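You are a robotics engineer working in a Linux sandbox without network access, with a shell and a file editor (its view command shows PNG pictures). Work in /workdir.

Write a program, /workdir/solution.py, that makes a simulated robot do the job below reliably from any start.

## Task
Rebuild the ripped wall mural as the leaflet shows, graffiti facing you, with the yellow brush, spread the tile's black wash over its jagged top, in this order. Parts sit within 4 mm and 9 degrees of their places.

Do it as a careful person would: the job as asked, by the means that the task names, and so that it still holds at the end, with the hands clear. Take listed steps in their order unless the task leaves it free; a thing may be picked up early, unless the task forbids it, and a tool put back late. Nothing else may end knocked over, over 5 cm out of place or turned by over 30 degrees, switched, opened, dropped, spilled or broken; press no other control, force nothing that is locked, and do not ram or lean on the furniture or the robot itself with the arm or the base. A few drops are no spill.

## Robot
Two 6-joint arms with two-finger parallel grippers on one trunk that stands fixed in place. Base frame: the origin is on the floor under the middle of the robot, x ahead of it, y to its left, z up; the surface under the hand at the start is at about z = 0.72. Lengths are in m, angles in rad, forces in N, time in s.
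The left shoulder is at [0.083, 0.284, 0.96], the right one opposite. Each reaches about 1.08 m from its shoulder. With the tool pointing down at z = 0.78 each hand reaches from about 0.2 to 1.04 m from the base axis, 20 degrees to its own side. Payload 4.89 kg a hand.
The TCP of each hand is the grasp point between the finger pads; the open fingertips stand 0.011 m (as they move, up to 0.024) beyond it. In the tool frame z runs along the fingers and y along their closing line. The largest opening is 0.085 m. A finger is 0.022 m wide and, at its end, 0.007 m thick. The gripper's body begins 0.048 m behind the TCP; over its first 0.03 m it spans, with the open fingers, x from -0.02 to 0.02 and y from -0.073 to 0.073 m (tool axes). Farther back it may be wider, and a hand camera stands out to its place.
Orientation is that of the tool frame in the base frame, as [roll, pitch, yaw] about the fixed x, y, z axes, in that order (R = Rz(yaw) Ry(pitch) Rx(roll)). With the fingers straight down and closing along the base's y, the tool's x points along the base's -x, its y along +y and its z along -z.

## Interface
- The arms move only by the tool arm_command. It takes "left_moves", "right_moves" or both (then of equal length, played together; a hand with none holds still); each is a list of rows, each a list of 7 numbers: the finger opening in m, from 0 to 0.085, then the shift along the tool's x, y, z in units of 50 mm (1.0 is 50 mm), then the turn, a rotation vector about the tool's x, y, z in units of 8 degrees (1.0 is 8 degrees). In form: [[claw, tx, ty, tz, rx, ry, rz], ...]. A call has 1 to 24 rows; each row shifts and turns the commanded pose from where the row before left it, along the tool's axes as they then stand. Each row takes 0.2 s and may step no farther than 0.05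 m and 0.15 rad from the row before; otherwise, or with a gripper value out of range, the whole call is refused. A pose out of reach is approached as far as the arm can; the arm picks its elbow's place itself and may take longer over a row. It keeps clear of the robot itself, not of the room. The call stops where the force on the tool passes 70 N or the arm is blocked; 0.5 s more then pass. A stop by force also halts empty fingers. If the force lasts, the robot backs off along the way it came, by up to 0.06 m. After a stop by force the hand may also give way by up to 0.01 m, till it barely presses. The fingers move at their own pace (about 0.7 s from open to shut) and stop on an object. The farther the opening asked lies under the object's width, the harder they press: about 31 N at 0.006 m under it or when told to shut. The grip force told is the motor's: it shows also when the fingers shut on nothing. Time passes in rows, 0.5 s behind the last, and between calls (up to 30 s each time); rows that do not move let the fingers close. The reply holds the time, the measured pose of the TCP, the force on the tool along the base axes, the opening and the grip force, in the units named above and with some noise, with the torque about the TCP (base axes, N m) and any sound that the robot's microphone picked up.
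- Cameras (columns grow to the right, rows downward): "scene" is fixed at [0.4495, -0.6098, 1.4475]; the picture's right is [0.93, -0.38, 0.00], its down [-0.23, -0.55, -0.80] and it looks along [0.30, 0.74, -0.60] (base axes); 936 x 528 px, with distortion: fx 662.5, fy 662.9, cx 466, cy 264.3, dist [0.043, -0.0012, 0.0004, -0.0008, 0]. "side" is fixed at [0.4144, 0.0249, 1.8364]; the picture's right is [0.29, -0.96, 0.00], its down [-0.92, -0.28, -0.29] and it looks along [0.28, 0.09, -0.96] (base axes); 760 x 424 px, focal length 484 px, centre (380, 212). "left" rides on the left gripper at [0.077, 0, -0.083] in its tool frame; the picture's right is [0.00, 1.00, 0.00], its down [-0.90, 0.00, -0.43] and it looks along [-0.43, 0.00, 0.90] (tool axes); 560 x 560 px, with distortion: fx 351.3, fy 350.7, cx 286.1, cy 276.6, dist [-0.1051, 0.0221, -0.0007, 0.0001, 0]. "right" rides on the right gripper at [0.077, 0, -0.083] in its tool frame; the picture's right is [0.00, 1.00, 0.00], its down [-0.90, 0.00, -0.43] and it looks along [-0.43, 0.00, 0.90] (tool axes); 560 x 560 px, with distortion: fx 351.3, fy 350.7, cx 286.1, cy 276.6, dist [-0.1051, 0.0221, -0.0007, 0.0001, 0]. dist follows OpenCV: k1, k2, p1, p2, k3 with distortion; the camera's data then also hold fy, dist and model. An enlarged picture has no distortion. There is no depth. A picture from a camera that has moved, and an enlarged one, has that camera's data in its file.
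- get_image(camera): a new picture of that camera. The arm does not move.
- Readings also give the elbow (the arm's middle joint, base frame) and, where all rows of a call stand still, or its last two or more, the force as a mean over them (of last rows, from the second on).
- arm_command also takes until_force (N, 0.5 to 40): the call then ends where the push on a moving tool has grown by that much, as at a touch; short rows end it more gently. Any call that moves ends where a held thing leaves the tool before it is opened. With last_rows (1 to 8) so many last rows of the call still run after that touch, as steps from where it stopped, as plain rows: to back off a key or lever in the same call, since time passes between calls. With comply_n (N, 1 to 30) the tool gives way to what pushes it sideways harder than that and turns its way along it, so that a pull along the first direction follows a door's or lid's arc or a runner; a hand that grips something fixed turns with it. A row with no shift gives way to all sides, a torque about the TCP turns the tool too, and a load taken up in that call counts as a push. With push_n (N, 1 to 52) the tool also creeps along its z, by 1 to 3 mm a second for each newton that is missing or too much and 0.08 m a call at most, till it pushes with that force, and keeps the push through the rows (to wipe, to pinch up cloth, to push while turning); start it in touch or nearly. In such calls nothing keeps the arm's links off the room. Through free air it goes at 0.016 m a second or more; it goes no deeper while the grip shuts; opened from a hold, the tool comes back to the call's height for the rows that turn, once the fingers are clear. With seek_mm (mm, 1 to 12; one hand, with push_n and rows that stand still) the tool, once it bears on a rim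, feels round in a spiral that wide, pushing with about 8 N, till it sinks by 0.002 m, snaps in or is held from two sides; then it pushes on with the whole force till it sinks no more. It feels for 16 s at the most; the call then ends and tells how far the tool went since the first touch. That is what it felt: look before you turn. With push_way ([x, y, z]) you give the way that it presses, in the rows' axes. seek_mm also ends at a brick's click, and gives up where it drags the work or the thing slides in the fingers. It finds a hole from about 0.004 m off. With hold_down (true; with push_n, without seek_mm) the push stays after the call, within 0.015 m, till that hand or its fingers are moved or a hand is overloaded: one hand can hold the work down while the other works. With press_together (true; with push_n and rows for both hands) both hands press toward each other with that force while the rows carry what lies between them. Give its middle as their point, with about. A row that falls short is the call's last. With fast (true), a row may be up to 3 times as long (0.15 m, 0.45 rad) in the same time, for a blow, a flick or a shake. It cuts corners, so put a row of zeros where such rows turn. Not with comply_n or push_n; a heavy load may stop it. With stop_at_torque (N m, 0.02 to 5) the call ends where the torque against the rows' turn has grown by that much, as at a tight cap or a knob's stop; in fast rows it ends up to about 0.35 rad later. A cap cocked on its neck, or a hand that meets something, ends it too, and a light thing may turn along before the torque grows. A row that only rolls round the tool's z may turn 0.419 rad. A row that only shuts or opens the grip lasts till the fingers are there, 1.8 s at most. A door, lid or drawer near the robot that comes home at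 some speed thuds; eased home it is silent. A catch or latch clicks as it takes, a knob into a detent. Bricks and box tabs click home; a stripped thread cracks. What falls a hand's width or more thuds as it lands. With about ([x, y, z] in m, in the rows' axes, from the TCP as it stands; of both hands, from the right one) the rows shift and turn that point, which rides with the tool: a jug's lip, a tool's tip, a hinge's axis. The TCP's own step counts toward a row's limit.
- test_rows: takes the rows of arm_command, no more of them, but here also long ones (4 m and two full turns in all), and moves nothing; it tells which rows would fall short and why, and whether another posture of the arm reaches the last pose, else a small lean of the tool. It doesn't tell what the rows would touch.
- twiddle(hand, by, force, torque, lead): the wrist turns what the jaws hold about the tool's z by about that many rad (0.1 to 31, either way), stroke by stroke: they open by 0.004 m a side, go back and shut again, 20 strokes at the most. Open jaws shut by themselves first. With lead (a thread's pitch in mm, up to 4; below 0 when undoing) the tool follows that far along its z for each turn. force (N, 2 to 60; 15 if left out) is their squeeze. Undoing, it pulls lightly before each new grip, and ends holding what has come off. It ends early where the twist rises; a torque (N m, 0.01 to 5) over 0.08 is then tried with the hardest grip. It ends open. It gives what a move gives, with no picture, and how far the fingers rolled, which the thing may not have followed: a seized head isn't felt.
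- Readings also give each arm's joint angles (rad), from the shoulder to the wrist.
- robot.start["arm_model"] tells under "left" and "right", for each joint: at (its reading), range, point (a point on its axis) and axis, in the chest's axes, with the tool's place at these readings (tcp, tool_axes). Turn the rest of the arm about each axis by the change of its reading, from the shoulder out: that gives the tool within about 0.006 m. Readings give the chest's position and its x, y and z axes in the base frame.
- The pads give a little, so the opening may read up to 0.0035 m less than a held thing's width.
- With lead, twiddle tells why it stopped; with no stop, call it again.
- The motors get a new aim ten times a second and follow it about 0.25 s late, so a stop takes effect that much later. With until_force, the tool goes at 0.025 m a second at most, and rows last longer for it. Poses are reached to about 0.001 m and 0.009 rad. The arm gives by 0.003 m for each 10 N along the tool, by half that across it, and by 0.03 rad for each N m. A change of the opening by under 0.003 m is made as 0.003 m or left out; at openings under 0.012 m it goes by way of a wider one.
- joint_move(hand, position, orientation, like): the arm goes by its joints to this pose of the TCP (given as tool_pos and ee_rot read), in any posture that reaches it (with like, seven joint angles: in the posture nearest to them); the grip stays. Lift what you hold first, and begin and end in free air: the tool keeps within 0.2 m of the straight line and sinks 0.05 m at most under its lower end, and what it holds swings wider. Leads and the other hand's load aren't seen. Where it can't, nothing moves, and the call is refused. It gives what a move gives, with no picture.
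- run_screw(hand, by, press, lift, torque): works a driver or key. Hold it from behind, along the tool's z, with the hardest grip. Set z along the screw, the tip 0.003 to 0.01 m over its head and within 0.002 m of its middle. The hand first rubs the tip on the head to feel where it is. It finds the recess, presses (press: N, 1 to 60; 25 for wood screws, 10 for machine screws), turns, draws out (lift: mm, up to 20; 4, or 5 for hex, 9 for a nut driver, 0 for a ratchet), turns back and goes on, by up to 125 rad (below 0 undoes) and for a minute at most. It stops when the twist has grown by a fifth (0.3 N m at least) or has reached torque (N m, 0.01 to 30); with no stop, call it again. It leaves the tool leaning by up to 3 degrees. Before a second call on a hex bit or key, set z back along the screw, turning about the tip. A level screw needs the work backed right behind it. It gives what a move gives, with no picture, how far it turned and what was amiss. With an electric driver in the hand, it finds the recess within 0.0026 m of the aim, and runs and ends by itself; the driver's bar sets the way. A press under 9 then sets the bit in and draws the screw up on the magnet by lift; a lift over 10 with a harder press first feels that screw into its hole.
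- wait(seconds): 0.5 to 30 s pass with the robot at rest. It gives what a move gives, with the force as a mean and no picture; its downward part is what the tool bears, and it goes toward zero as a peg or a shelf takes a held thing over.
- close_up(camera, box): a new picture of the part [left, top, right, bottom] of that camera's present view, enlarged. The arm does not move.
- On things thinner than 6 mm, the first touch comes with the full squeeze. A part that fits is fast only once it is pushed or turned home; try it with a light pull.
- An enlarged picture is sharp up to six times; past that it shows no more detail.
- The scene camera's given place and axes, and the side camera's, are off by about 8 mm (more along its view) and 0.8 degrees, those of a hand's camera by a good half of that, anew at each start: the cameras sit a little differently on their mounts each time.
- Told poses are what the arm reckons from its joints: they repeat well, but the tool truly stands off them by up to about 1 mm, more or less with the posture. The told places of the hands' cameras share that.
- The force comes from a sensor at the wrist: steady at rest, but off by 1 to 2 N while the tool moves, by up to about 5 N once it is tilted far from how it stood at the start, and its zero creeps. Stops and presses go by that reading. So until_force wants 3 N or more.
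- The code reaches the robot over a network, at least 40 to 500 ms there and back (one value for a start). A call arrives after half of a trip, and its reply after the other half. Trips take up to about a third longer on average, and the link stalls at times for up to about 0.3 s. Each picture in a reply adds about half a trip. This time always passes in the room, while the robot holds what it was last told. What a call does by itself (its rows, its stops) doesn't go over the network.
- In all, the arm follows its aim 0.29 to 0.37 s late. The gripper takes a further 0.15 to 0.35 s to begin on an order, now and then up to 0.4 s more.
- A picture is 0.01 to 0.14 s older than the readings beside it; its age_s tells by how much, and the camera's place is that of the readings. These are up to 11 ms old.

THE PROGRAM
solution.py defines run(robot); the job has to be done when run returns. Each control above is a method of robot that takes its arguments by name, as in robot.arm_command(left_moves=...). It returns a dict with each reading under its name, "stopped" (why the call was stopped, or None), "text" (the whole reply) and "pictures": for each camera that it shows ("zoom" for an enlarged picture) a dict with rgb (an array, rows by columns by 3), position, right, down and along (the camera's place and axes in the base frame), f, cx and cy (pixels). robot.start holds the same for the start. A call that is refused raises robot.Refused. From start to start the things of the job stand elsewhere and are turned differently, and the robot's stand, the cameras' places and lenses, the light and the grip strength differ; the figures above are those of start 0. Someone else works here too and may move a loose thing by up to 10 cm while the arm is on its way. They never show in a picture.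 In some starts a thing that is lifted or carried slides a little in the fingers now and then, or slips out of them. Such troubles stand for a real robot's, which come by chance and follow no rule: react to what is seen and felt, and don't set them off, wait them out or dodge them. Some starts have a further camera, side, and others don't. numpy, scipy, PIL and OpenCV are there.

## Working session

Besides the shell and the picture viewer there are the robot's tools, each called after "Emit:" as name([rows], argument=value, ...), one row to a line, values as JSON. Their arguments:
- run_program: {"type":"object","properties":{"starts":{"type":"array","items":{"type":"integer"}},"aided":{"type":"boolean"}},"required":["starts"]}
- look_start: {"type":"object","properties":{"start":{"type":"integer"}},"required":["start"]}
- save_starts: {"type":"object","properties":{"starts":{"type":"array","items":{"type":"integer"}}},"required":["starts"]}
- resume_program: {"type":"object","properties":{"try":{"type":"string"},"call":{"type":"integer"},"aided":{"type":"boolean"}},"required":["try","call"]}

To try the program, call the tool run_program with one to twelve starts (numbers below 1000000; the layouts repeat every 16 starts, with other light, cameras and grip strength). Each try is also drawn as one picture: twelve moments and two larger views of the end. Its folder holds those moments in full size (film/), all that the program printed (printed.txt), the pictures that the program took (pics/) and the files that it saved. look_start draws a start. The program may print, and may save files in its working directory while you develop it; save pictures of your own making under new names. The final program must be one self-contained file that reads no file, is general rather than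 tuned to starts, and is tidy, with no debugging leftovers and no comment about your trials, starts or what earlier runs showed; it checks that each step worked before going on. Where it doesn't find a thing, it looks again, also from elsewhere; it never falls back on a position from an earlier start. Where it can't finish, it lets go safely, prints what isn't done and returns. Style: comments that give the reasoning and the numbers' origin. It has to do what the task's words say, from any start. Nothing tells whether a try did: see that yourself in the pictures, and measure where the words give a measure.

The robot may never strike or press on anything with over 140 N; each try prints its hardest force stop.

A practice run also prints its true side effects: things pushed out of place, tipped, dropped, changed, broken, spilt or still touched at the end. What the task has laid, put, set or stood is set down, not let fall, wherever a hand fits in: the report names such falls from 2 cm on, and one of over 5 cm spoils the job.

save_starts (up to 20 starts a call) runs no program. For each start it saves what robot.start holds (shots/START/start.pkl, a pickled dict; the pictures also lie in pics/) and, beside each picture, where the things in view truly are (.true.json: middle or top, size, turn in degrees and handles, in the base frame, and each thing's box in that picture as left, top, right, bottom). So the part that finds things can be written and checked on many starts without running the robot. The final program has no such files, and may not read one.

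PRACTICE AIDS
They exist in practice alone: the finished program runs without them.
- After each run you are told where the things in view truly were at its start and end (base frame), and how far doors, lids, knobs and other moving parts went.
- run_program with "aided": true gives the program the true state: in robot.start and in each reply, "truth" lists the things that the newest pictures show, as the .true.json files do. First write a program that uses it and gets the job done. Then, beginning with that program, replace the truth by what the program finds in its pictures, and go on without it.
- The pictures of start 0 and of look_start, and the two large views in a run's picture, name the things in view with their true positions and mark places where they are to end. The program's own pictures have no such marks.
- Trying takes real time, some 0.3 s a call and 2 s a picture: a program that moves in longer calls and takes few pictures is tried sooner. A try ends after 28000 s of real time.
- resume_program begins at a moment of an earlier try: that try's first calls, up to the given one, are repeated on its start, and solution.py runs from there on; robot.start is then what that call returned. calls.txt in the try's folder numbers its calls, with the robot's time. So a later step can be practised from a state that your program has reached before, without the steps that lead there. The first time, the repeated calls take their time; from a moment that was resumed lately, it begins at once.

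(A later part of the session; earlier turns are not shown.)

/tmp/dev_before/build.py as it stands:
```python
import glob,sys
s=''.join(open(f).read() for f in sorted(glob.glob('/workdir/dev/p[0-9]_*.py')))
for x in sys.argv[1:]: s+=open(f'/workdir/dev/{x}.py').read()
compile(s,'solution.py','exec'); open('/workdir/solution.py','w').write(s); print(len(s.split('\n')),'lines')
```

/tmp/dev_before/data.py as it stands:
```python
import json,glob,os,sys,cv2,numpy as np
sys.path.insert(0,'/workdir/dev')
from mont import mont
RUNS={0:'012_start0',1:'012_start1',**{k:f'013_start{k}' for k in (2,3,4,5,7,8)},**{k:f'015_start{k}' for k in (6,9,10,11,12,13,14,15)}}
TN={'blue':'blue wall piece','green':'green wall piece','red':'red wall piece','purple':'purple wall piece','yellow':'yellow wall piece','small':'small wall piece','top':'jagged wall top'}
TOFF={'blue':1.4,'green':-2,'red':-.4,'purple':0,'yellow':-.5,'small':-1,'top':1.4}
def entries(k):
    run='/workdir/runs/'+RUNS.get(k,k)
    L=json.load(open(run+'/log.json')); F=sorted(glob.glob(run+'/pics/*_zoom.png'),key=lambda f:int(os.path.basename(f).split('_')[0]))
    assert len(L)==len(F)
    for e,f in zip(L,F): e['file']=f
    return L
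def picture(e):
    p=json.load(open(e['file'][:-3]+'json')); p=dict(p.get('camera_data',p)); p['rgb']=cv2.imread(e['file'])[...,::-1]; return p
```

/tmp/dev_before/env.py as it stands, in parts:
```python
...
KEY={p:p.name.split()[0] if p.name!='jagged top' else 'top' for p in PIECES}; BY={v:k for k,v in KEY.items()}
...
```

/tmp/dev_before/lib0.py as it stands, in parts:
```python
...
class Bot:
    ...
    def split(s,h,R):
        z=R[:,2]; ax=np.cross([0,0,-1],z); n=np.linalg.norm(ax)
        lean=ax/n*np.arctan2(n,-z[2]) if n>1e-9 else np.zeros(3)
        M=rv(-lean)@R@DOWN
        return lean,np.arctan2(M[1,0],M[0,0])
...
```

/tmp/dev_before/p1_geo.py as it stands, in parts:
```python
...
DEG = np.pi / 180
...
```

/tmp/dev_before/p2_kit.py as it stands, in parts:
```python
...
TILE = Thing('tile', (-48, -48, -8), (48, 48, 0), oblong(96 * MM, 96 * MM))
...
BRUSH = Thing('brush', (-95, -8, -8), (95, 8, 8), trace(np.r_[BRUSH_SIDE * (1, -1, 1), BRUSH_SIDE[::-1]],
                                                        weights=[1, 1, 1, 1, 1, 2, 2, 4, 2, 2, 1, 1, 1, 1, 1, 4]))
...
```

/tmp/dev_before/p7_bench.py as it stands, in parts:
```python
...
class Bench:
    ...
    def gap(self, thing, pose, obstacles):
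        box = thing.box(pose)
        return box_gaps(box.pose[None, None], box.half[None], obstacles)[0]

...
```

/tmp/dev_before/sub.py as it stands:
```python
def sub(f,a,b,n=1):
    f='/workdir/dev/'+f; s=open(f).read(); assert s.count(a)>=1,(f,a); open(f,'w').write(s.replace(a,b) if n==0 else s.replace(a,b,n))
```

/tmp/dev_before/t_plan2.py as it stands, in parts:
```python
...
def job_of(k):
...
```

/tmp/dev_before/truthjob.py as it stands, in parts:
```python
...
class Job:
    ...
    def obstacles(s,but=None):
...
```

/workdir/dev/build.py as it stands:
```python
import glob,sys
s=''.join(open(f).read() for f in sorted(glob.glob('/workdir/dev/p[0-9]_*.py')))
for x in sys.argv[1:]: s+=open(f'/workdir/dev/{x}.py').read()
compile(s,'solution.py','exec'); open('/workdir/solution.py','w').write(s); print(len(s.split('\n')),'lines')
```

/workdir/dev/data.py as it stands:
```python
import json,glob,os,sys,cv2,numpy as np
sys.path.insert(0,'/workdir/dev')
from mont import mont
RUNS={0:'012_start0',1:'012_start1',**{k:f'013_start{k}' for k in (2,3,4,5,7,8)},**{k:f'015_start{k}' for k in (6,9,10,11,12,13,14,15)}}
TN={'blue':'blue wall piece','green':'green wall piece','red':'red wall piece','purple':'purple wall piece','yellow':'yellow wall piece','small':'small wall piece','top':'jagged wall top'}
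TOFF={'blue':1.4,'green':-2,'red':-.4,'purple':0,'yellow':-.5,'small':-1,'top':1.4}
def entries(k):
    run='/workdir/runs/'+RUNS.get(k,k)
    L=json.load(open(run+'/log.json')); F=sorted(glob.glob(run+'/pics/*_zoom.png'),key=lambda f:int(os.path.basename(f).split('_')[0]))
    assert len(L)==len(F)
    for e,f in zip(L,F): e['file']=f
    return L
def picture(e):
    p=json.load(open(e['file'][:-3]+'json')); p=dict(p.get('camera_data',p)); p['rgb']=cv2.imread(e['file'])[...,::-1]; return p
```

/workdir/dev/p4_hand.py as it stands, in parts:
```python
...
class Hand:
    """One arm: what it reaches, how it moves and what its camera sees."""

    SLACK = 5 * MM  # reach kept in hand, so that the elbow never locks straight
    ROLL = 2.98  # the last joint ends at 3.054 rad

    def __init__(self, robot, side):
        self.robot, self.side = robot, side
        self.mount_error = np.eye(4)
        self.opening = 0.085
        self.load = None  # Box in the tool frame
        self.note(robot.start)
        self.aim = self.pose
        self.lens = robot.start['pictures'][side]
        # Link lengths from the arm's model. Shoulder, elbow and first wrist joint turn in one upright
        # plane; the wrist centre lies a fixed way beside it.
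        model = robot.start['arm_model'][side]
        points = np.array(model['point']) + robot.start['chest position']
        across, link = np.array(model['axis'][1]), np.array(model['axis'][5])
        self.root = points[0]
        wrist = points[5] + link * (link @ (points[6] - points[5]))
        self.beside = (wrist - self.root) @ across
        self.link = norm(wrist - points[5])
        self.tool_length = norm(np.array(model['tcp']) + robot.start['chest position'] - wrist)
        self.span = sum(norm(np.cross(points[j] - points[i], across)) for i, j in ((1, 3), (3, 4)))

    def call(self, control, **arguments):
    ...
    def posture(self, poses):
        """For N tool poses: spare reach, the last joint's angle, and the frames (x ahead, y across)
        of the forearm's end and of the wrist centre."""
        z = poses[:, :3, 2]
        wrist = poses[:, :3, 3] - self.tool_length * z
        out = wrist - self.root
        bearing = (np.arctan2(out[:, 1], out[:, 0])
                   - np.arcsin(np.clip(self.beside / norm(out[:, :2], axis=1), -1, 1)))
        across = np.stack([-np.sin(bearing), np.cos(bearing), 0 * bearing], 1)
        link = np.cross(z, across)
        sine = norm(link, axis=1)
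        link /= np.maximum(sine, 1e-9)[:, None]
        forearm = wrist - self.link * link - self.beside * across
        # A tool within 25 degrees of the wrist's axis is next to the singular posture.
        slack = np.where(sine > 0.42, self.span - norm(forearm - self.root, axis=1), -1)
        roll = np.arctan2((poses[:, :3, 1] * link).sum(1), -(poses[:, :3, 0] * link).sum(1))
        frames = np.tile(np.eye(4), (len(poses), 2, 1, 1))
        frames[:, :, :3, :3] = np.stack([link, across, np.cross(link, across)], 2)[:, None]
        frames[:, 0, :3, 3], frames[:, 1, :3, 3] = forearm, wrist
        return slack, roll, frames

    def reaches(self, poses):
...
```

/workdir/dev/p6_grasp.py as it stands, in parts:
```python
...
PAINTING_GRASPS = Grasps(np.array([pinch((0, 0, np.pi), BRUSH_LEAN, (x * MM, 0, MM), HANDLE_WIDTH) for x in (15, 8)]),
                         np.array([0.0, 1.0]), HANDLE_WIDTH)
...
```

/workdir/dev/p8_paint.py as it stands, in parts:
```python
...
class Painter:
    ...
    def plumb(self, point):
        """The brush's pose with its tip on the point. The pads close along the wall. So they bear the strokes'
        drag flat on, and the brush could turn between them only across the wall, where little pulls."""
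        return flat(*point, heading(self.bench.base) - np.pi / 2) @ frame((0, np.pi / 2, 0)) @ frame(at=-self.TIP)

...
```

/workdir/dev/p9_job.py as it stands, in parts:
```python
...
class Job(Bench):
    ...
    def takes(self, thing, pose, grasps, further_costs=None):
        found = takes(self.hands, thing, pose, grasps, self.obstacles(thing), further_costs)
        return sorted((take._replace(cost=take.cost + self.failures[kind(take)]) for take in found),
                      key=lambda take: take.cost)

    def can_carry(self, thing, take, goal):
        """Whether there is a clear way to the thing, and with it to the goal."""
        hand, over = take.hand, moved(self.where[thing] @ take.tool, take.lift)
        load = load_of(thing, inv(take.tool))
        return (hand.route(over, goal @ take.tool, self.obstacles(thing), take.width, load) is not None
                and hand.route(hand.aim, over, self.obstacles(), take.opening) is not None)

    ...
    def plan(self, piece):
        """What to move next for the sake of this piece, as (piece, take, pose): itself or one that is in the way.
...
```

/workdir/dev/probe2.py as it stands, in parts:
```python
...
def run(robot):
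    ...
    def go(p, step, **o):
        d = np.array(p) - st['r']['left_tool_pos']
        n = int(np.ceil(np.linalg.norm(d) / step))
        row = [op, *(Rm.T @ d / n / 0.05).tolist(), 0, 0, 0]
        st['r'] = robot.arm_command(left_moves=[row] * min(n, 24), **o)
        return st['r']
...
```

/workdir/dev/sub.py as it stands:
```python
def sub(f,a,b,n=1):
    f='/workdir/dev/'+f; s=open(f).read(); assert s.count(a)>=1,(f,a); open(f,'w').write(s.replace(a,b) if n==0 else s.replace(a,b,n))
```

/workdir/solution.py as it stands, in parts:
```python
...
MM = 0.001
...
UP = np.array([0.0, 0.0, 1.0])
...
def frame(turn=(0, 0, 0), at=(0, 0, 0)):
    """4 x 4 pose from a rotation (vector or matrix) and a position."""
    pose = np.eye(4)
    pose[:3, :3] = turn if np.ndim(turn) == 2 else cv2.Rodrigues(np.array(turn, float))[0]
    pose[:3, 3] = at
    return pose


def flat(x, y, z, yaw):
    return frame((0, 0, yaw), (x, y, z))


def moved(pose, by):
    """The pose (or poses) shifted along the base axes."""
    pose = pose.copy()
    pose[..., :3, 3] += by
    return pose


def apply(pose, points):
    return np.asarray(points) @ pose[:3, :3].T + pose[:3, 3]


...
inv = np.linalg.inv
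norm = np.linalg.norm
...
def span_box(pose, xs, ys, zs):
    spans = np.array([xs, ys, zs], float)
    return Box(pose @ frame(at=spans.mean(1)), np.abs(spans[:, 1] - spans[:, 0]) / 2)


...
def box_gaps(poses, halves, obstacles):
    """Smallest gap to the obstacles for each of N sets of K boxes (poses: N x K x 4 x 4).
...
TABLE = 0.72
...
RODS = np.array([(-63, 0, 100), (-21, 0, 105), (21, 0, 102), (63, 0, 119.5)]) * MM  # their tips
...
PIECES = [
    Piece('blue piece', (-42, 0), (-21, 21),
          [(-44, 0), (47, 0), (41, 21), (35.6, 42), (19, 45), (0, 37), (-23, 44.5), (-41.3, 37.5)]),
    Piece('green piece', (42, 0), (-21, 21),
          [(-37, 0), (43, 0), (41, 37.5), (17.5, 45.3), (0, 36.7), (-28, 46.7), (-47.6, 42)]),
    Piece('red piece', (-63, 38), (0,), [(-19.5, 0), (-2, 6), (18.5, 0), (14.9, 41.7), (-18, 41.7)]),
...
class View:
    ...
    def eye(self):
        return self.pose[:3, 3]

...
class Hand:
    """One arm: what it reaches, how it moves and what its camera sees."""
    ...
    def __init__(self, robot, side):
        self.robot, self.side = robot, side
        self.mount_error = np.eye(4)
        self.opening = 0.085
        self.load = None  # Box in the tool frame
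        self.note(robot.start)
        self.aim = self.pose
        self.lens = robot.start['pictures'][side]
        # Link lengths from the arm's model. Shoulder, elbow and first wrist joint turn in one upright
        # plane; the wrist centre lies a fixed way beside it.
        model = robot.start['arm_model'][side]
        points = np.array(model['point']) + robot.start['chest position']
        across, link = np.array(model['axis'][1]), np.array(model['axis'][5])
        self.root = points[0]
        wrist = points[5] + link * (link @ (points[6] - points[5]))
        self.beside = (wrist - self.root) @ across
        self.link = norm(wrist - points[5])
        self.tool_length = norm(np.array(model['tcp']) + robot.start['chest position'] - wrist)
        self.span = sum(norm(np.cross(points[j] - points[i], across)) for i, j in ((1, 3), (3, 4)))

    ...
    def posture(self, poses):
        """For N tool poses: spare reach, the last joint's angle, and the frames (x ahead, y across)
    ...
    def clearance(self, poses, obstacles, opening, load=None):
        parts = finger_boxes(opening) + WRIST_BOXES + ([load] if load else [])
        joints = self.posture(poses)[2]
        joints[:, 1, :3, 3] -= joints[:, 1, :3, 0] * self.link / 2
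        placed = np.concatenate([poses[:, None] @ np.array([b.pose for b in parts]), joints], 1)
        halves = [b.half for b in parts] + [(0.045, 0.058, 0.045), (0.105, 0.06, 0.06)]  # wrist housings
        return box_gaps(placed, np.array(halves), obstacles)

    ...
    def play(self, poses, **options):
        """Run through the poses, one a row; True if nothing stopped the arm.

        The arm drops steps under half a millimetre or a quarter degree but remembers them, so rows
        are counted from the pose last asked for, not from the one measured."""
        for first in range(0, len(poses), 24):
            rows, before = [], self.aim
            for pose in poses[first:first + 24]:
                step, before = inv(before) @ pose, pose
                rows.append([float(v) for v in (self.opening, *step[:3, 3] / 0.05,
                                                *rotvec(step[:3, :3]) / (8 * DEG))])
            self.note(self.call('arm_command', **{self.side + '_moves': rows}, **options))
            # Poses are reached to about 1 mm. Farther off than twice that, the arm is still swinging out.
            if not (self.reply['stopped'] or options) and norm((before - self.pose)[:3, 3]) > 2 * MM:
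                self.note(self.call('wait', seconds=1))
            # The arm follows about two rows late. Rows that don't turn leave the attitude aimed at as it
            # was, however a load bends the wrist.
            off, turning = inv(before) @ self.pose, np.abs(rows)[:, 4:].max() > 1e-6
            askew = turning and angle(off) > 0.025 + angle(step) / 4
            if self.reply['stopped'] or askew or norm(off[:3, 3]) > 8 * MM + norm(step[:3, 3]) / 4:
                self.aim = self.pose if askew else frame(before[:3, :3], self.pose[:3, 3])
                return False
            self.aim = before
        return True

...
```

```bash
cd /workdir && python3 -B - <<'E'
import json,glob,pickle,numpy as np
C=json.load(open('runs/029_start18/calls.json')); print(C[20]['rep']['text'][-400:]); print(list(C[20]['rep']))
import solution as S
from solution import *
class R: pass
r=R(); r.start=pickle.load(open('shots/0/start.pkl','rb'))
print({k:(v if k not in('point','axis','range','at') else '..') for k,v in r.start['arm_model']['right'].items()})
h=Hand(r,'right'); print(h.root,h.beside,h.link,h.tool_length,h.span)
P=frame(Rotation.from_euler('xyz',[3.126,-0.703,1.344]).as_matrix(),[0.8542,0.2284,0.7726])
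sl,roll,fr=h.posture(P[None]); print(sl,roll,fr.round(3))
m=r.start['arm_model']['right']
def fk(q):
    T=np.eye(4); pts=[];ax=[]
    for p,a,q0,qq in zip(m['point'],m['axis'],m['at'],q):
        p=np.array(p);a=np.array(a); pts.append(apply(T,p)+(0,0,.96)); ax.append(T[:3,:3]@a)
        T=T@frame(at=p)@frame(a*(qq-q0))@frame(at=-p)
    return np.array(pts),np.array(ax),apply(T,m['tcp'])+(0,0,.96)
pts,ax,tcp=fk([0.433,1.492,0,0.293,2.278,1.045,2.372]); print(pts.round(4),tcp)
base=flat(.82,.02,.74,-np.pi/2)
u=(pts[4]-pts[3])/norm(pts[4]-pts[3]); w=np.cross(u,ax[3])
for t in apply(base,RODS): d=t-pts[4]; print(t.round(3),'along',(d@u).round(4),'across',(d@ax[3]).round(4),'up',(d@w).round(4))
rods=[span_box(base,(x-2*MM,x+2*MM),(-2*MM,2*MM),(0,z)) for x,_,z in RODS]
print(h.clearance(np.array([moved(P,UP*z) for z in (0.01,0,-0.005,-0.01,-0.015,-0.02)]),rods,0.052))
E
cat dev/p6_grasp.py
```

```text
.571]
right_contact_force: [0.7, 0.5, -0.1]
right_torque: [-0.06, 0.12, 0.01]
right_gripper_width: 0.0851
right_grip_force: 0.1
right_joint angles: [0.117, 0.67, 0.0, 1.325, 2.018, 1.398, 1.689]
right_elbow: [0.3211, -0.382, 1.2929]
right joints allow a turn about the tool's z of: [1.222, -4.712]
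chest position: [-0.0, 0.0001, 0.9601]
chest axes: [[1.0, 0.0, 0.0], [0.0, 1.0, 0.0], [0.0, 0.0, 1.0]]
['stopped', 'text', 't', 'left_tool_pos', 'left_ee_rot', 'left_contact_force', 'left_torque', 'left_gripper_width', 'left_grip_force', 'left_joint angles', 'left_elbow', 'right_tool_pos', 'right_ee_rot', 'right_contact_force', 'right_torque', 'right_gripper_width', 'right_grip_force', 'right_joint angles', 'right_elbow', "right joints allow a turn about the tool's z of", 'chest position', 'chest axes']
{'at': '..', 'range': '..', 'point': '..', 'axis': '..', 'slides': [False, False, False, False, False, False, False], 'tcp': [0.5492, -0.1127, 0.0931], 'tool_axes': [[-1.0, -0.0001, -0.0001], [-0.0001, 1.0, -0.0001], [0.0001, -0.0001, -1.0]]}
[ 0.0602 -0.42    0.96  ] 0.13396797 0.10000286074559711 0.24200000030276544 0.8169527588199852
[0.00961294] [2.37111617] [[[[ 0.8   -0.42  -0.429  0.792]
   [ 0.37   0.908 -0.198 -0.082]
   [ 0.472  0.     0.881  0.91 ]
   [ 0.     0.     0.     1.   ]]

  [[ 0.8   -0.42  -0.429  0.815]
   [ 0.37   0.908 -0.198  0.077]
   [ 0.472  0.     0.881  0.957]
   [ 0.     0.     0.     1.   ]]]]
[[ 0.06   -0.42    0.96  ]
 [ 0.0021 -0.2947  0.96  ]
 [ 0.0021 -0.2947  0.96  ]
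 [ 0.4416 -0.2359  0.9935]
 [ 0.7893 -0.0752  0.9102]
 [ 0.7361  0.0401  0.9103]
 [ 0.8321  0.1398  0.8814]] [0.85503149 0.22885379 0.773204  ]
[0.82  0.083 0.84 ] along 0.107 across 0.1308 up -0.0486
[0.82  0.041 0.845] along 0.0887 across 0.0926 up -0.0475
[ 0.82  -0.001  0.842] along 0.0722 across 0.0545 up -0.0541
[ 0.82  -0.043  0.86 ] along 0.0512 across 0.0164 up -0.0408
[0.02692893 0.01811405 0.01370661 0.00929917 0.00489173 0.00048429]


# ---------------------------------------------------------------- grasps

Grasps = namedtuple('Grasps', 'tools costs width')  # tool poses in the thing's frame; a cost of 5 is poor
Take = namedtuple('Take', 'cost hand tool width opening lift')
LIFT = 0.07  # clears the tallest piece (56 mm)
SAG = 12 * MM  # allowance for a thing that has slid in the fingers: half a pad


def pinch(turn, lean, point, width):
    """The tool pose that puts the pads' middle, 11 mm behind the fingertips, at the point."""
    return frame(turn, point) @ DOWN @ frame((0, lean, 0)) @ frame(at=(0, 0, 11 * MM - finger_reach(width)))


def corner_drop(lean):
    """How far the lowest corner of a leaning finger lies under the pad's middle."""
    return 11 * MM * (np.cos(lean) + abs(np.sin(lean)))


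def upright_grasps(piece, by_ends=False, stretched=False):
    """From above, by the faces or by a short piece's ends. Deep, central and steep grasps cost least, as the
    piece slides least in them; but the rods rise past the lowest pieces into the palm unless the hand leans
    or holds them high.

    Stretched grasps lean farther, and tilt the pads against the faces by 8 degrees. That gains 4 cm of reach,
    and a piece that is set down so tilted rocks back onto its foot, since it tips only at 30 degrees."""
    xs = np.arange(-30, 31, 6) * MM if piece.long else (0,)
    leans = np.arange(-40, 61 if stretched else 41, 10) * DEG
    turns = [frame((tilt * DEG, 0, 0)) @ frame((0, 0, (side + 90 * by_ends) * DEG))
             for tilt in ((-8, 8) if stretched else (0,)) for side in (0, 180)]
    width, found = piece.size[0] if by_ends else THICK, []
    for x, depth in product(xs, np.arange(-2, 15, 2) * MM):
        z = piece.level_at(x + np.linspace(-11, 11, 5) * MM).mean() - depth
        for turn, lean in product(turns, leans):
            if z - corner_drop(lean) > 3 * MM:  # a negative lean lowers the camera, which then sees less
                cost = max(lean, -2 * lean) / (30 * DEG) + abs(x) / (25 * MM) + (14 * MM - depth) / (10 * MM)
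                found.append((pinch(turn[:3, :3], lean, (x, 0, z), width), cost))
    return Grasps(*map(np.array, zip(*found)), width)


def turning_grasps(piece, axis, x):
    """From all round one closing line, about which a fallen piece can be turned. The line runs along one of
    the piece's axes, x beside its middle."""
    middle, width = piece.middle + (x, 0, 0), THICK
    if axis != 1:
        points = piece.rim.points
        under_pads = points[np.abs(points[:, 2 - axis] - middle[2 - axis]) < 11 * MM, axis]
        width = np.ptp(under_pads)
        middle[axis] = under_pads.min() + width / 2
    turn, palm, found = frame(np.array([(0, 0, 90), (0, 0, 0), (90, 0, 0)])[axis] * DEG), finger_boxes(width)[0], []
    for side, lean, back in product((0, np.pi), np.arange(0, 360, 10) * DEG, np.arange(0, 37, 4) * MM):
        tool = pinch((turn @ frame((0, 0, side)))[:3, :3], lean, middle, width) @ frame(at=(0, 0, -back))
        pads = apply(tool, (0, 0, finger_reach(width) - 11 * MM))
        free = box_gaps((tool @ palm.pose)[None, None], palm.half[None], [piece.box(np.eye(4))])[0]
        if free > 5 * MM and (np.abs(pads - piece.middle) < piece.size / 2 - 3 * MM).all():
            found.append((tool, back / (20 * MM)))
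    return Grasps(*map(np.array, zip(*found)), width)


def turns_to_upright(piece, pose):
    """How many quarter turns in the fingers it takes to stand the piece up."""
    if abs(pose[2, 1]) > 0.7:
        return 2 if piece.long else 1
    return 0 if pose[2, 2] > 0.9 else 2 if pose[2, 2] < -0.7 else 1


HANDLE_WIDTH = 13.3 * MM
# For painting, the hand leans back along the brush on its rest, between the posts, so that the bristles lie
# before the camera and the brush can later stand upright with the hand clear of the wall.
BRUSH_LEAN = 42 * DEG
PAINTING_GRASPS = Grasps(np.array([pinch((0, 0, np.pi), BRUSH_LEAN, (x * MM, 0, MM), HANDLE_WIDTH) for x in (15, 8)]),
                         np.array([0.0, 1.0]), HANDLE_WIDTH)
# From the bare table only the fingers' ends get round it. These places miss the rest's posts; there the brush
# is 9 to 15 mm thick.
GATHERING_GRASPS = Grasps(*map(np.array, zip(*[
    (pinch((0, 0, side), lean, (x, 0, corner_drop(lean) - 5 * MM), 11 * MM), abs(lean) / 0.3 + abs(x) / 0.02)
    for side, lean, x in product((0, np.pi), np.arange(-20, 21, 10) * DEG, np.array([-80, -40, -20, 0, 18, 60]) * MM)
])), 11 * MM)


def takes(hands, thing, pose, grasps, obstacles, further_costs=None):
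    """Ways to take the thing from this pose, the cheapest first and one for each hand and attitude.
    The hand comes and leaves straight from above, or else along its fingers; in a tight place it opens less."""
    tools, box, best = pose @ grasps.tools, thing.box(pose), {}
    steep = tools[:, 2, 2] < -0.45
    grazing = 12 * np.maximum(0, -0.65 - tools[:, 2, 0])  # leaning 40 degrees its way, the camera hardly sees the top
    along = tools[:, :3, 2] / np.minimum(tools[:, 2:3, 2], -0.45)
    for hand, slanted, narrow in product(hands, (False, True), (False, True)):
        lifts = LIFT * (along if slanted else np.tile(UP, (len(tools), 1)))
        opening = grasps.width + ROOM / (1 + narrow)
        costs = grasps.costs + grazing + 0.3 * slanted + 1.5 * narrow + (further_costs[hand] if further_costs else 0)
        usable = np.flatnonzero(steep & np.isfinite(costs) & hand.reaches(tools) & hand.reaches(moved(tools, lifts)))
        # The table's height is known well, so a quarter of the gap to other things will do there.
        gaps = 4 * hand.clearance(tools[usable], [TABLE_BOX], grasps.width)
        for part in (0, 0.3, 0.65, 1):
            by = lifts[usable] * part
            gaps = np.minimum(gaps, hand.clearance(moved(tools[usable], by), obstacles, opening))
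            if part and slanted:
                dragged = moved(np.tile(box.pose, (len(by), 1, 1)), by)
                gaps = np.minimum(gaps, box_gaps(dragged[:, None], box.half[None], obstacles))
        for i, gap in zip(usable[gaps > 2 * MM], gaps[gaps > 2 * MM]):
            cost = costs[i] + max(0, 10 * MM - gap) / (4 * MM)
            take = Take(cost, hand, grasps.tools[i], grasps.width, opening, lifts[i])
            if kind(take) not in best or cost < best[kind(take)].cost:
                best[kind(take)] = take
    return sorted(best.values(), key=lambda take: take.cost)


def kind(take):
    return take.hand.side, *(take.tool[:3, :3] * 100).round().astype(int).ravel()


def load_of(thing, held):
    """The room that a held thing needs, in the tool frame."""
    box = thing.box(held)
    return Box(box.pose, box.half + SAG)


def entry_heights(piece):
    """How high over its seat the piece is when each of its holes meets its rod's tip."""
    tips = np.interp(piece.holes + piece.seat[0, 3], RODS[:, 0], RODS[:, 2])
    return tips - piece.seat[2, 3] - piece.level_at(piece.holes, -1)


def over_rods(piece):
    """A height over its seat at which the piece can be carried across its rods."""
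    return entry_heights(piece).max() + SAG + 16 * MM
```

```bash
cd /workdir && cat > dev/t_links.py <<'E'
import json,glob,pickle,sys,numpy as np
sys.path.insert(0,'/workdir')
from solution import *
st=pickle.load(open('/workdir/shots/0/start.pkl','rb'))
def fk(m,q):
    T=np.eye(4); pts=[];ax=[]
    for p,a,q0,qq in zip(m['point'],m['axis'],m['at'],q):
        p=np.array(p);a=np.array(a); pts.append(apply(T,p)+(0,0,.96)); ax.append(T[:3,:3]@a)
        T=T@frame(at=p)@frame(a*(qq-q0))@frame(at=-p)
    return np.array(pts),np.array(ax),apply(T,m['tcp'])+(0,0,.96)
def seg(a,b,P):
    t=np.clip((P-a)@(b-a)/((b-a)@(b-a)),0,1); return norm(P-a-np.outer(t,b-a),axis=1).min()
rows=[]
for f in sorted(glob.glob('/workdir/runs/*/calls.json')):
    C=json.load(open(f)); L=json.load(open(f.replace('calls','log')))
    b=[e['base'] for e in L if e.get('base')]
    if not b: continue
    base=np.array(b[-1]); tips=apply(base,RODS)
    top=apply(base@PIECES[-1].seat,np.r_[PIECES[-1].rim.points+(0,.017,0),PIECES[-1].rim.points-(0,.017,0)])
    for c in C:
        if c['k']!='arm_command': continue
        side='left' if 'left_moves' in c['kw'] else 'right'
        pts,ax,tcp=fk(st['arm_model'][side],c['rep'][side+'_joint angles'])
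        off=np.array(c['rep'][side+'_tool_pos'])-tcp; pts=pts+off
        w=pts[5]+ax[5]*(ax[5]@(pts[6]-pts[5]))
        P=np.r_[tips,top] if 'paint' in c['tag'] else tips
        segs=[(pts[3],pts[4]),(pts[4],pts[5]),(pts[5],w),(w,pts[6])]
        rows.append((f.split('/')[-2],c['n'],c['tag'],[seg(a,b,P) for a,b in segs],[min(a[2],b[2])-TABLE for a,b in segs],norm(off)))
print(len(rows),'fk off max',max(r[5] for r in rows))
for i,n in enumerate(('forearm','w1-w2','w2-centre','centre-flange')):
    for j,what in ((3,'rods'),(4,'table')):
        seen={}
        for r in sorted(rows,key=lambda r:r[j][i]): seen.setdefault(r[0],r)
        print(n,what,[(r[0][:3]+r[0][9:],r[1],round(r[j][i],3)) for r in list(seen.values())[:7]])
E
python3 -B dev/t_links.py
```

```text
18895 fk off max 0.002186774872144098
forearm rods [('02928', 123, np.float64(0.079)), ('02112', 112, np.float64(0.079)), ('02813', 93, np.float64(0.08)), ('02213', 88, np.float64(0.08)), ('02113', 88, np.float64(0.081)), ('02919', 172, np.float64(0.085)), ('03013', 75, np.float64(0.086))]
forearm table [('0257', 605, np.float64(0.083)), ('03213', 242, np.float64(0.111)), ('03215', 138, np.float64(0.135)), ('0236', 361, np.float64(0.148)), ('0322', 221, np.float64(0.154)), ('02918', 208, np.float64(0.154)), ('0335', 334, np.float64(0.154))]
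w1-w2 rods [('02813', 93, np.float64(0.076)), ('02213', 88, np.float64(0.076)), ('02113', 88, np.float64(0.077)), ('02928', 123, np.float64(0.079)), ('02112', 112, np.float64(0.079)), ('02919', 172, np.float64(0.085)), ('03013', 75, np.float64(0.086))]
w1-w2 table [('0257', 605, np.float64(0.083)), ('03213', 242, np.float64(0.111)), ('03215', 138, np.float64(0.135)), ('0236', 361, np.float64(0.148)), ('0322', 221, np.float64(0.154)), ('02918', 208, np.float64(0.154)), ('0335', 334, np.float64(0.154))]
w2-centre rods [('0180', 84, np.float64(0.08)), ('02616', 74, np.float64(0.08)), ('0304', 327, np.float64(0.084)), ('02113', 71, np.float64(0.087)), ('0204', 308, np.float64(0.088)), ('03013', 75, np.float64(0.088)), ('02929', 70, np.float64(0.088))]
w2-centre table [('0257', 605, np.float64(0.083)), ('03213', 242, np.float64(0.111)), ('03215', 138, np.float64(0.135)), ('0236', 361, np.float64(0.148)), ('0322', 221, np.float64(0.154)), ('02918', 208, np.float64(0.154)), ('0335', 334, np.float64(0.154))]
centre-flange rods [('02810', 816, np.float64(0.054)), ('02213', 88, np.float64(0.058)), ('02813', 97, np.float64(0.059)), ('02113', 90, np.float64(0.059)), ('02616', 74, np.float64(0.063)), ('0180', 84, np.float64(0.064)), ('0335', 367, np.float64(0.069))]
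centre-flange table [('03213', 242, np.float64(0.095)), ('0257', 605, np.float64(0.097)), ('02510', 176, np.float64(0.121)), ('03215', 155, np.float64(0.122)), ('0236', 109, np.float64(0.123)), ('0233', 110, np.float64(0.123)), ('02215', 153, np.float64(0.125))]
```

```bash
cd /workdir && ls dev; grep -n "def clutter" -A50 dev/p5_find.py
```

```text
att.py
ba1.py
ba2.py
build.py
cal
calls.py
chk.py
data.py
env.py
env2.py
ex1.py
ex2.py
ex3.py
ex4.py
ex5.py
ex_brush.py
ex_drop.py
ex_force.py
ex_grip.py
ex_off.py
ex_paint.py
ex_shove.py
faces.pkl
final_035.py
final_041.py
grips.py
lib0.py
m.png
m1.py
m2.png
mont.py
moves.py
old
p1_geo.py
p2_kit.py
p3_view.py
p4_hand.py
p5_find.py
p6_grasp.py
p7_bench.py
p8_paint.py
p9_job.py
paintmap.py
probe.py
probe2.py
probe3.py
seg1.py
show.py
spy.py
start0lit.py
sub.py
t_bad.py
t_bare.py
t_block.py
t_brush.py
t_brush0.py
t_brush2.py
t_cal.py
t_clutter.py
t_cov2.py
t_cover.py
t_final.py
t_find.py
t_hover.py
t_inhand.py
t_lean.py
t_like.py
t_links.py
t_mc.py
t_mc2.py
t_mounts.py
t_mounts2.py
t_mural.py
t_plan.py
t_plan2.py
t_plate.py
t_rect.py
t_rect2.py
t_rect3.py
t_rest.py
t_rest2.py
t_s10.py
t_screws.py
t_shove.py
t_shove2.py
t_tops.py
t_touch.py
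t_wall.py
t_x.py
t_y14.py
tops.png
truthjob.py
wallacc.pkl
157:def clutter(views, known, base):
158-    """Boxes for all that hides the table and is not one of the known boxes.
159-
160-    A point is free if some camera sees bare table through it. What is left counts up to a height of 75 mm;
161-    but a long stretch behind the plate may be the leaflet. Returns the boxes and the table's near edge."""
162-    cell = 0.01
163-    xs, ys = np.arange(0.45, base[0, 3] + 0.36, cell), base[1, 3] + np.arange(-0.65, 0.65, cell)
164-    levels = np.arange(5, 70, 12) * MM
165-    bare, hidden, seen = (np.zeros((len(levels), len(ys), len(xs)), bool) for _ in range(3))
166-    for view in views:
167-        covered = np.zeros(view.image.shape[:2], np.uint8)
168-        for box in known:
169-            cv2.fillConvexPoly(covered, view.hull(Box(box.pose, box.half + 6 * MM)), 1)
170-        masks = np.float32(np.dstack([bare_table(view), covered, view.image[..., 0]]))
171-        for i, level in enumerate(levels):
172-            table, cover, brightness = view.sample(grid(xs, ys, TABLE + level), masks).transpose(2, 0, 1)
173-            bare[i] |= table > 0.5
174-            seen[i] |= np.isfinite(brightness)
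175-            hidden[i] |= np.isfinite(brightness) & (cover < 0.5)
176-    taken = ~bare & (hidden | ~seen)
177-    taken[0] = cv2.morphologyEx(np.uint8(taken[0]), cv2.MORPH_OPEN, np.ones((2, 2), np.uint8), anchor=(0, 0))
178-    # A patch that lies wholly within 30 mm of a known thing is that thing's shadow.
179-    count, labels = cv2.connectedComponents(np.uint8(taken[0]))
180-    floor = moved(np.tile(np.eye(4), (labels.size, 1, 1, 1)), grid(xs, ys, TABLE).reshape(-1, 1, 3))
181-    apart = box_gaps(floor, np.zeros((1, 3)), known).reshape(labels.shape) >= FAR
182-    taken[0] &= np.bincount(labels[apart], minlength=count)[labels] > 0
183-    height = np.r_[0, levels + 10 * MM][np.cumprod(taken, 0).sum(0)]
184-    # The table stands in a corner: where it ends on the left, or was last seen, a wall may rise.
185-    left = ys[bare[0].sum(1) > 5].max(initial=base[1, 3] + 0.3)
186-    front = xs[bare[0].sum(0) > 25].min(initial=base[0, 3] - 0.2)
187-    boxes = [span_box(np.eye(4), (0, 2), (left, left + 0.2), (0, 2))]
188-    height[:, xs < front + 0.02] = 0  # the floor, seen past the table's edge
189-    for y, strip in zip(ys[ys < left], height):
190-        changes = np.flatnonzero(np.diff(np.r_[0, strip > 0, 0]))
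191-        across = y - cell / 2, y + cell / 2
192-        for a, b in changes.reshape(-1, 2):
193-            near, far = xs[a] - cell / 2, xs[b - 1] + cell / 2
194-            foot = max(near, base[0, 3] + 0.05)
195-            if b == len(xs) or far > foot + 0.09:
196-                boxes.append(leaflet(foot, across))
197-                near += 0.055 * (near == foot)  # from there on the leaflet leans over the box
198-            boxes.append(span_box(np.eye(4), (near, far), across, (TABLE, TABLE + strip[a:b].max())))
199-    return boxes, front
```

```bash
cd /workdir/dev && cat env2.py t_mc.py t_mc2.py t_plan2.py; grep -n "posture(" p[0-9]_*.py
```

```text
from env import *
def views_of(run,sel):
    out=[]
    for e in entries(run):
        if sel(e):
            h=H(e['hand']); h.mount_error=np.array(e['mount']); out.append(view(e,{e['hand']:h}))
    return out
def truth_of(views):
    return {t['name']:t for v in views for t in v.e['truth'] or []}
from t_plan2 import *
seed=int(sys.argv[1]); rng=np.random.default_rng(seed); bad=0; n=0; others=0
for k in map(int,sys.argv[2:]):
    j=job_of(k); W0=dict(j.where)
    for i,p in enumerate(PIECES):
        for rep in range(3):
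            j.where=dict(W0); j.built=PIECES[:i]
            for q in j.built: j.where[q]=j.base@q.seat
            for _ in range(100):
                d=rng.uniform(0.05,0.1) if rep else rng.uniform(0.005,0.03); a=rng.uniform(0,7)
                pose=moved(W0[p]@frame((0,0,rng.uniform(-12,12)*DEG)),(d*np.cos(a),d*np.sin(a),0))
                if j.gap(p,pose,j.obstacles(p))>(0.012 if rep else 0.002) and pose[0,3]>j.front+0.04: break
            j.where[p]=pose; o=''; n+=1; t0=time.process_time()
            try:
                for _ in range(5):
                    q,take,spot=j.plan(p); o+=f"{KEY[q][:3]}{take.hand.side[0]}{take.cost:.1f}w{take.width*1000:.0f} "
                    others+=q is not p
                    if spot is None: break
                    j.where[q]=spot
                else: raise Trouble('endless')
                if len(o)>30: print('  ',k,KEY[p],o,'%.0fs'%(time.process_time()-t0))
            except Trouble as e:
                bad+=1; print('BAD',k,KEY[p],rep,pose[:2,3].round(3),round(heading(pose)/DEG),'base',j.base[:2,3].round(2),o,e,'gap known %.0f clutter %.0f'%(j.gap(p,pose,j.known(p))*1000,j.gap(p,pose,j.clutter)*1000),'%.0fs'%(time.process_time()-t0),flush=True)
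print(bad,'of',n,'others',others)
from t_plan2 import *
seed=int(sys.argv[1]); rng=np.random.default_rng(seed); bad=0; n=0; others=0
for k in map(int,sys.argv[2:]):
    j=job_of(k); W0=dict(j.where)
    far=[q for q in PIECES if norm(W0[q][:2,3]-(0.083,0.284*np.sign(W0[q][1,3])))>0.8]
    for q0 in far:
        for rep in range(8):
            i=rng.integers(7); p=PIECES[i]
            j.where=dict(W0); j.built=PIECES[:i]; j.where.pop(q0)
            for q in j.built: j.where[q]=j.base@q.seat
            for _ in range(100):
                pose=flat(*(W0[q0][:2,3]+rng.uniform(-.025,.025,2)),TABLE,rng.uniform(0,2*np.pi))
                if j.gap(p,pose,j.obstacles(p))>0.02: break
            else: continue
            j.where[p]=pose; o=''; n+=1; t0=time.process_time()
            try:
                for _ in range(5):
                    q,take,spot=j.plan(p); o+=f"{KEY[q][:3]}{take.hand.side[0]}{take.cost:.1f}w{take.width*1000:.0f} "
                    others+=q is not p
                    if spot is None: break
                    j.where[q]=spot
                else: raise Trouble('endless')
            except Trouble as e:
                bad+=1; print('BAD',k,KEY[p],pose[:2,3].round(3),round(heading(pose)/DEG),'base',j.base[:2,3].round(2),o,e,'gap known %.0f clutter %.0f'%(j.gap(p,pose,j.known(p))*1000,j.gap(p,pose,j.clutter)*1000),'free takes',len(takes(j.hands,p,pose,upright_grasps(p),[])),flush=True)
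print(bad,'of',n,'others',others)
from env import *
class R: Refused=KeyError
NAME={v:k for k,v in TN.items()}
def job_of(k):
    r=R(); r.start=pickle.load(open(f'shots/{k}/start.pkl','rb')); j=Job(r)
    E=entries(k); hs,j.base=hands_of(k)
    V=[view(e,hs) for e in E if e['tag']=='survey']; T={}
    for v in V:
        for t in v.e['truth']: T[t['name']]=t
    e=dict(truth=list(T.values()))
    for p in PIECES: j.where[p]=tpose(e,KEY[p])
    j.where[TILE]=flat(*T['wash tile']['centre'][:2],0.728,T['wash tile']['yaw']*DEG)
    j.home=j.where[BRUSH]=flat(*T['yellow brush']['centre'],T['yellow brush']['yaw']*DEG)
    j.clutter,j.front=clutter(V,j.known(),j.base)
    for h in j.hands: h.aim=h.pose=PARKED[h.side]
    return j
if __name__=='__main__':
  for k in map(int,sys.argv[1:]):
    j=job_of(k); out=[]; t0=time.time()
    for p in PIECES:
        try:
            o=''
            for _ in range(3):
                q,take,spot=j.plan(p); o+=f"{take.hand.side[0]}{take.cost:.1f}/{np.arcsin(take.tool[2,0])/DEG:.0f}"
                if spot is None: break
                j.where[q]=spot; o+='>'
        except Trouble as e: o+=str(e).upper()
        out.append(KEY[p][:3]+':'+o); j.built.append(p); j.where[p]=j.base@p.seat
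    over=j.painter.plumb(apply(j.where[TILE],UP*0.1))
    out.append([(t.hand.side[0],round(float(t.cost),1),j.can_carry(BRUSH,t,over)) for t in j.takes(BRUSH,j.home,PAINTING_GRASPS)])
    print(k,*out,round(time.time()-t0,1))
p4_hand.py:74:    def posture(self, poses):
p4_hand.py:96:        slack, roll, _ = self.posture(poses)
p4_hand.py:101:        joints = self.posture(poses)[2]
p4_hand.py:110:            lack = np.clip(self.SLACK - self.posture(poses)[0], 0, 0.05)
p4_hand.py:125:            slack, roll, _ = self.posture(way)
p4_hand.py:235:        roll = self.posture(np.concatenate([[self.aim], poses]))[1]
```

```bash
cd /workdir/dev && cat env.py | head -30 && cat > t_mc3.py <<'E'
from t_plan2 import *
rng=np.random.default_rng(1); bad=n=ferry=0; cost=[]; t00=time.process_time(); worst=0
for k in map(int,sys.argv[1:]):
    j=job_of(k); W0=dict(j.where); line=[]
    for i,p in enumerate(PIECES):
        for rep in range(3):
            j.where=dict(W0); j.built=PIECES[:i]
            for q in j.built: j.where[q]=j.base@q.seat
            for _ in range(100*(rep>0)):
                d=rng.uniform(0.05,0.1); a=rng.uniform(0,7)
                pose=moved(W0[p]@frame((0,0,rng.uniform(-12,12)*DEG)),(d*np.cos(a),d*np.sin(a),0))
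                if j.gap(p,pose,j.obstacles(p))>0.012 and pose[0,3]>j.front+0.04: j.where[p]=pose; break
            o=''; n+=1
            for _ in range(5):
                t0=time.process_time(); m=j.plan(p); worst=max(worst,time.process_time()-t0)
                if m is None: o+='NONE'; bad+=1; break
                q,take,spot=m; o+=f"{take.hand.side[0]}{take.cost:.1f}"
                if spot is None: cost.append(take.cost); break
                j.where[q]=spot; o+='>'; ferry+=1
            else: bad+=1; o+='ENDLESS'
            print(k,KEY[p],rep,o,flush=True)
    j.where=dict(W0); j.built=PIECES[:]
    for q in j.built: j.where[q]=j.base@q.seat
    over=j.painter.plumb(apply(j.where[TILE],UP*0.1))
    print(k,'brush',[(t.hand.side[0],round(float(t.cost),1),j.can_carry(BRUSH,t,over)) for t in j.takes(BRUSH,j.home,PAINTING_GRASPS)])
print('bad',bad,'of',n,'ferry',ferry,'cost %.2f'%np.mean(cost),'cpu %.0f worst %.0f'%(time.process_time()-t00,worst))
E
cd /workdir && (timeout 560 python3 -B dev/t_mc3.py 0 1 2 3 4 5 6 7 > /tmp/old_a.txt 2>&1 & timeout 560 python3 -B dev/t_mc3.py 8 9 10 11 12 13 14 15 > /tmp/old_b.txt 2>&1; wait); tail -n2 /tmp/old_a.txt /tmp/old_b.txt
```

```text
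import sys,time,pickle,warnings; sys.path.insert(0,'/workdir/dev')
from data import *
for _f in sorted(glob.glob('/workdir/dev/p[0-9]_*.py')): exec(compile(open(_f).read(),_f,'exec'))
class H:
    def __init__(s,side): s.side=side; s.mount_error=np.eye(4)
def hands_of(k):
    hs={s:H(s) for s in ('left','right')}
    if os.path.exists(f'/workdir/dev/cal/{k}.pkl'):
        c=pickle.load(open(f'/workdir/dev/cal/{k}.pkl','rb'))
        for s in hs: hs[s].mount_error=c[s]
        return hs,c['base']
    return hs,None
def view(e,hs):
    h=hs[e['hand']]; h.pose=np.array(e['tool']); h.width=e['width']; v=View(picture(e),h); v.e=e; return v
def true_base(E):
    t=[t for e in E for t in e['truth'] or [] if t['name']=='wash tile'][0]['centre']
    return flat(round((t[0]+.17)/.01)*.01,round((t[1]+.27)/.01)*.01,0.74,-np.pi/2)
KEY={p:p.name.split()[0] if p.name!='jagged top' else 'top' for p in PIECES}; BY={v:k for k,v in KEY.items()}
def tpose(e,name,z=None):
    t=[t for t in e['truth'] or [] if t['name']==TN[name]]
    if not t: return None
    t=t[0]
    return flat(*t['centre'][:2],0.72 if z is None else t['centre'][2]-t['size'][2]/2,t['yaw']*DEG+(np.pi if name=='top' else 0))@frame(at=(-TOFF[name]*MM,0,0))
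def diff(a,b):
    d=inv(b)@a; return np.r_[d[:3,3]*1000,rotvec(d[:3,:3])/DEG].round(1)
==> /tmp/old_a.txt <==
7 brush [('l', 1.5, True), ('r', 1.5, True)]
bad 0 of 168 ferry 4 cost 0.88 cpu 75 worst 1

==> /tmp/old_b.txt <==
15 brush [('l', 1.5, True), ('r', 1.5, True)]
bad 1 of 168 ferry 11 cost 0.86 cpu 92 worst 4
```

```bash
cd /workdir/dev && python3 - <<'E'
from sub import sub
f='p4_hand.py'
sub(f,'''        self.span = sum(norm(np.cross(points[j] - points[i], across)) for i, j in ((1, 3), (3, 4)))
''','''        self.upper_arm, self.forearm = (norm(np.cross(points[j] - points[i], across)) for i, j in ((1, 3), (3, 4)))
''')
sub(f,'''        """For N tool poses: spare reach, the last joint's angle, and the frames (x ahead, y across)
        of the forearm's end and of the wrist centre."""
''','''        """For N tool poses: spare reach, the last joint's angle, and frames (x along, y across) in the middle
        of the forearm and of the wrist's link."""
''')
sub(f,'''        forearm = wrist - self.link * link - self.beside * across
        # A tool within 25 degrees of the wrist's axis is next to the singular posture.
        slack = np.where(sine > 0.42, self.span - norm(forearm - self.root, axis=1), -1)
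        roll = np.arctan2((poses[:, :3, 1] * link).sum(1), -(poses[:, :3, 0] * link).sum(1))
        frames = np.tile(np.eye(4), (len(poses), 2, 1, 1))
        frames[:, :, :3, :3] = np.stack([link, across, np.cross(link, across)], 2)[:, None]
        frames[:, 0, :3, 3], frames[:, 1, :3, 3] = forearm, wrist
        return slack, roll, frames
''','''        reach = out - self.link * link - self.beside * across  # from the shoulder to the forearm's end
        length = norm(reach, axis=1)
        # A tool within 25 degrees of the wrist's axis is next to the singular posture.
        slack = np.where(sine > 0.42, self.upper_arm + self.forearm - length, -1)
        roll = np.arctan2((poses[:, :3, 1] * link).sum(1), -(poses[:, :3, 0] * link).sum(1))
        # The elbow is up, so the forearm slopes down against that line, by the law of cosines.
        cosine = (self.forearm ** 2 + length ** 2 - self.upper_arm ** 2) / (2 * self.forearm * length)
        slope = np.arccos(np.clip(cosine, -1, 1))[:, None]
        forearm = (reach * np.cos(slope) + np.cross(across, reach) * np.sin(slope)) / length[:, None]
        frames = np.tile(np.eye(4), (len(poses), 2, 1, 1))
        for i, (along, end, size) in enumerate([(forearm, self.root + reach, self.forearm), (link, wrist, self.link)]):
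            frames[:, i, :3] = np.stack([along, across, np.cross(along, across), end - along * size / 2], 2)
        return slack, roll, frames
''')
sub(f,'''        joints = self.posture(poses)[2]
        joints[:, 1, :3, 3] -= joints[:, 1, :3, 0] * self.link / 2
        placed = np.concatenate([poses[:, None] @ np.array([b.pose for b in parts]), joints], 1)
        halves = [b.half for b in parts] + [(0.045, 0.058, 0.045), (0.105, 0.06, 0.06)]  # wrist housings
        return box_gaps(placed, np.array(halves), obstacles)
''','''        placed = np.concatenate([poses[:, None] @ np.array([b.pose for b in parts]), self.posture(poses)[2]], 1)
        links = np.outer((self.forearm / 2, self.link / 2), (1, 0, 0)) + self.GIRTH
        return box_gaps(placed, np.r_[[b.half for b in parts], links], obstacles)
''')
sub(f,'''    ROLL = 2.98  # the last joint ends at 3.054 rad
''','''    ROLL = 2.98  # the last joint ends at 3.054 rad
    # The joints' housings stand up to 66 mm off a link's axis, beyond its ends too. The wrist's force sensor
    # doesn't feel a touch there, so it must not come to one.
    GIRTH = 0.07
''')
E
cd /workdir && awk 'length>120 {print FILENAME": "FNR}' dev/p[0-9]_*.py; grep -n "\.span\b" dev/p[0-9]_*.py; python3 dev/build.py; python3 -B - <<'E'
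import json,glob,pickle,numpy as np
from solution import *
class R: pass
r=R(); r.start=pickle.load(open('shots/0/start.pkl','rb'))
H={s:Hand(r,s) for s in ('left','right')}
h=H['right']
P=frame(Rotation.from_euler('xyz',[3.126,-0.703,1.344]).as_matrix(),[0.8542,0.2284,0.7726])
base=flat(.82,.02,.74,-np.pi/2)
rods=[span_box(base,(x-2*MM,x+2*MM),(-2*MM,2*MM),(0,z)) for x,_,z in RODS]
print(h.clearance(np.array([moved(P,UP*z) for z in (0.05,0.04,0.03,0.02,0.01,0,-0.01)]),rods,0.052).round(3))
# elbow from the model against the reading
err=[]
for f in sorted(glob.glob('runs/029*/calls.json')):
    for c in json.load(open(f)):
        if c['k']!='arm_command': continue
        s='left' if 'left_moves' in c['kw'] else 'right'; p=c['rep']
        P=frame(Rotation.from_euler('xyz',p[s+'_ee_rot']).as_matrix(),p[s+'_tool_pos'])
        F=H[s].posture(P[None])[2][0,0]
        err.append(apply(inv(F),p[s+'_elbow'])+(H[s].forearm/2,0,0))
print(np.percentile(np.array(err)*1000,[0,1,50,99,100],axis=0).round(1))
E
cp dev/final_041.py solution.py
(timeout 520 python3 -B dev/t_mc3.py 0 1 2 3 4 5 6 7 > /tmp/new_a.txt 2>&1 & timeout 520 python3 -B dev/t_mc3.py 8 9 10 11 12 13 14 15 > /tmp/new_b.txt 2>&1; wait); tail -n2 /tmp/new_a.txt /tmp/new_b.txt; paste <(cat /tmp/old_[ab].txt) <(cat /tmp/new_[ab].txt) | awk -F'\t' '$1!=$2'
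```

```text
1874 lines
[ 0.021  0.011  0.    -0.01  -0.019 -0.02  -0.022]
[[-1.  -8.  -2. ]
 [-0.8 -7.7 -1.1]
 [-0.  -6.9 -0.1]
 [ 0.7  7.5  0.6]
 [ 1.   7.9  1.7]]
==> /tmp/new_a.txt <==
7 brush [('l', 1.5, True), ('r', 1.5, True)]
bad 0 of 168 ferry 4 cost 0.89 cpu 94 worst 2

==> /tmp/new_b.txt <==
15 brush [('l', 1.5, True), ('r', 1.5, True)]
bad 1 of 168 ferry 11 cost 0.87 cpu 116 worst 3
0 blue 0 l1.6	0 blue 0 l1.7
0 blue 2 l2.1	0 blue 2 l2.7
0 green 1 r1.6	0 green 1 r2.2
0 yellow 0 l0.0	0 yellow 0 l0.2
0 brush [('l', 1.5, True), ('r', 1.5, True)]	0 brush [('l', 1.5, True)]
1 blue 1 l2.2	1 blue 1 l2.6
4 brush [('r', 1.5, True), ('l', 1.7, True)]	4 brush []
bad 0 of 168 ferry 4 cost 0.88 cpu 75 worst 1	bad 0 of 168 ferry 4 cost 0.89 cpu 94 worst 2
11 top 2 l0.0	11 top 2 l0.7
12 green 0 r1.6	12 green 0 r2.1
13 blue 0 l1.7	13 blue 0 l1.8
14 yellow 0 l1.6>l0.0	14 yellow 0 l2.6>l0.0
14 yellow 1 l1.5>l0.0	14 yellow 1 l2.7>l0.0
15 blue 1 l1.6	15 blue 1 l2.6
bad 1 of 168 ferry 11 cost 0.86 cpu 92 worst 4	bad 1 of 168 ferry 11 cost 0.87 cpu 116 worst 3
```

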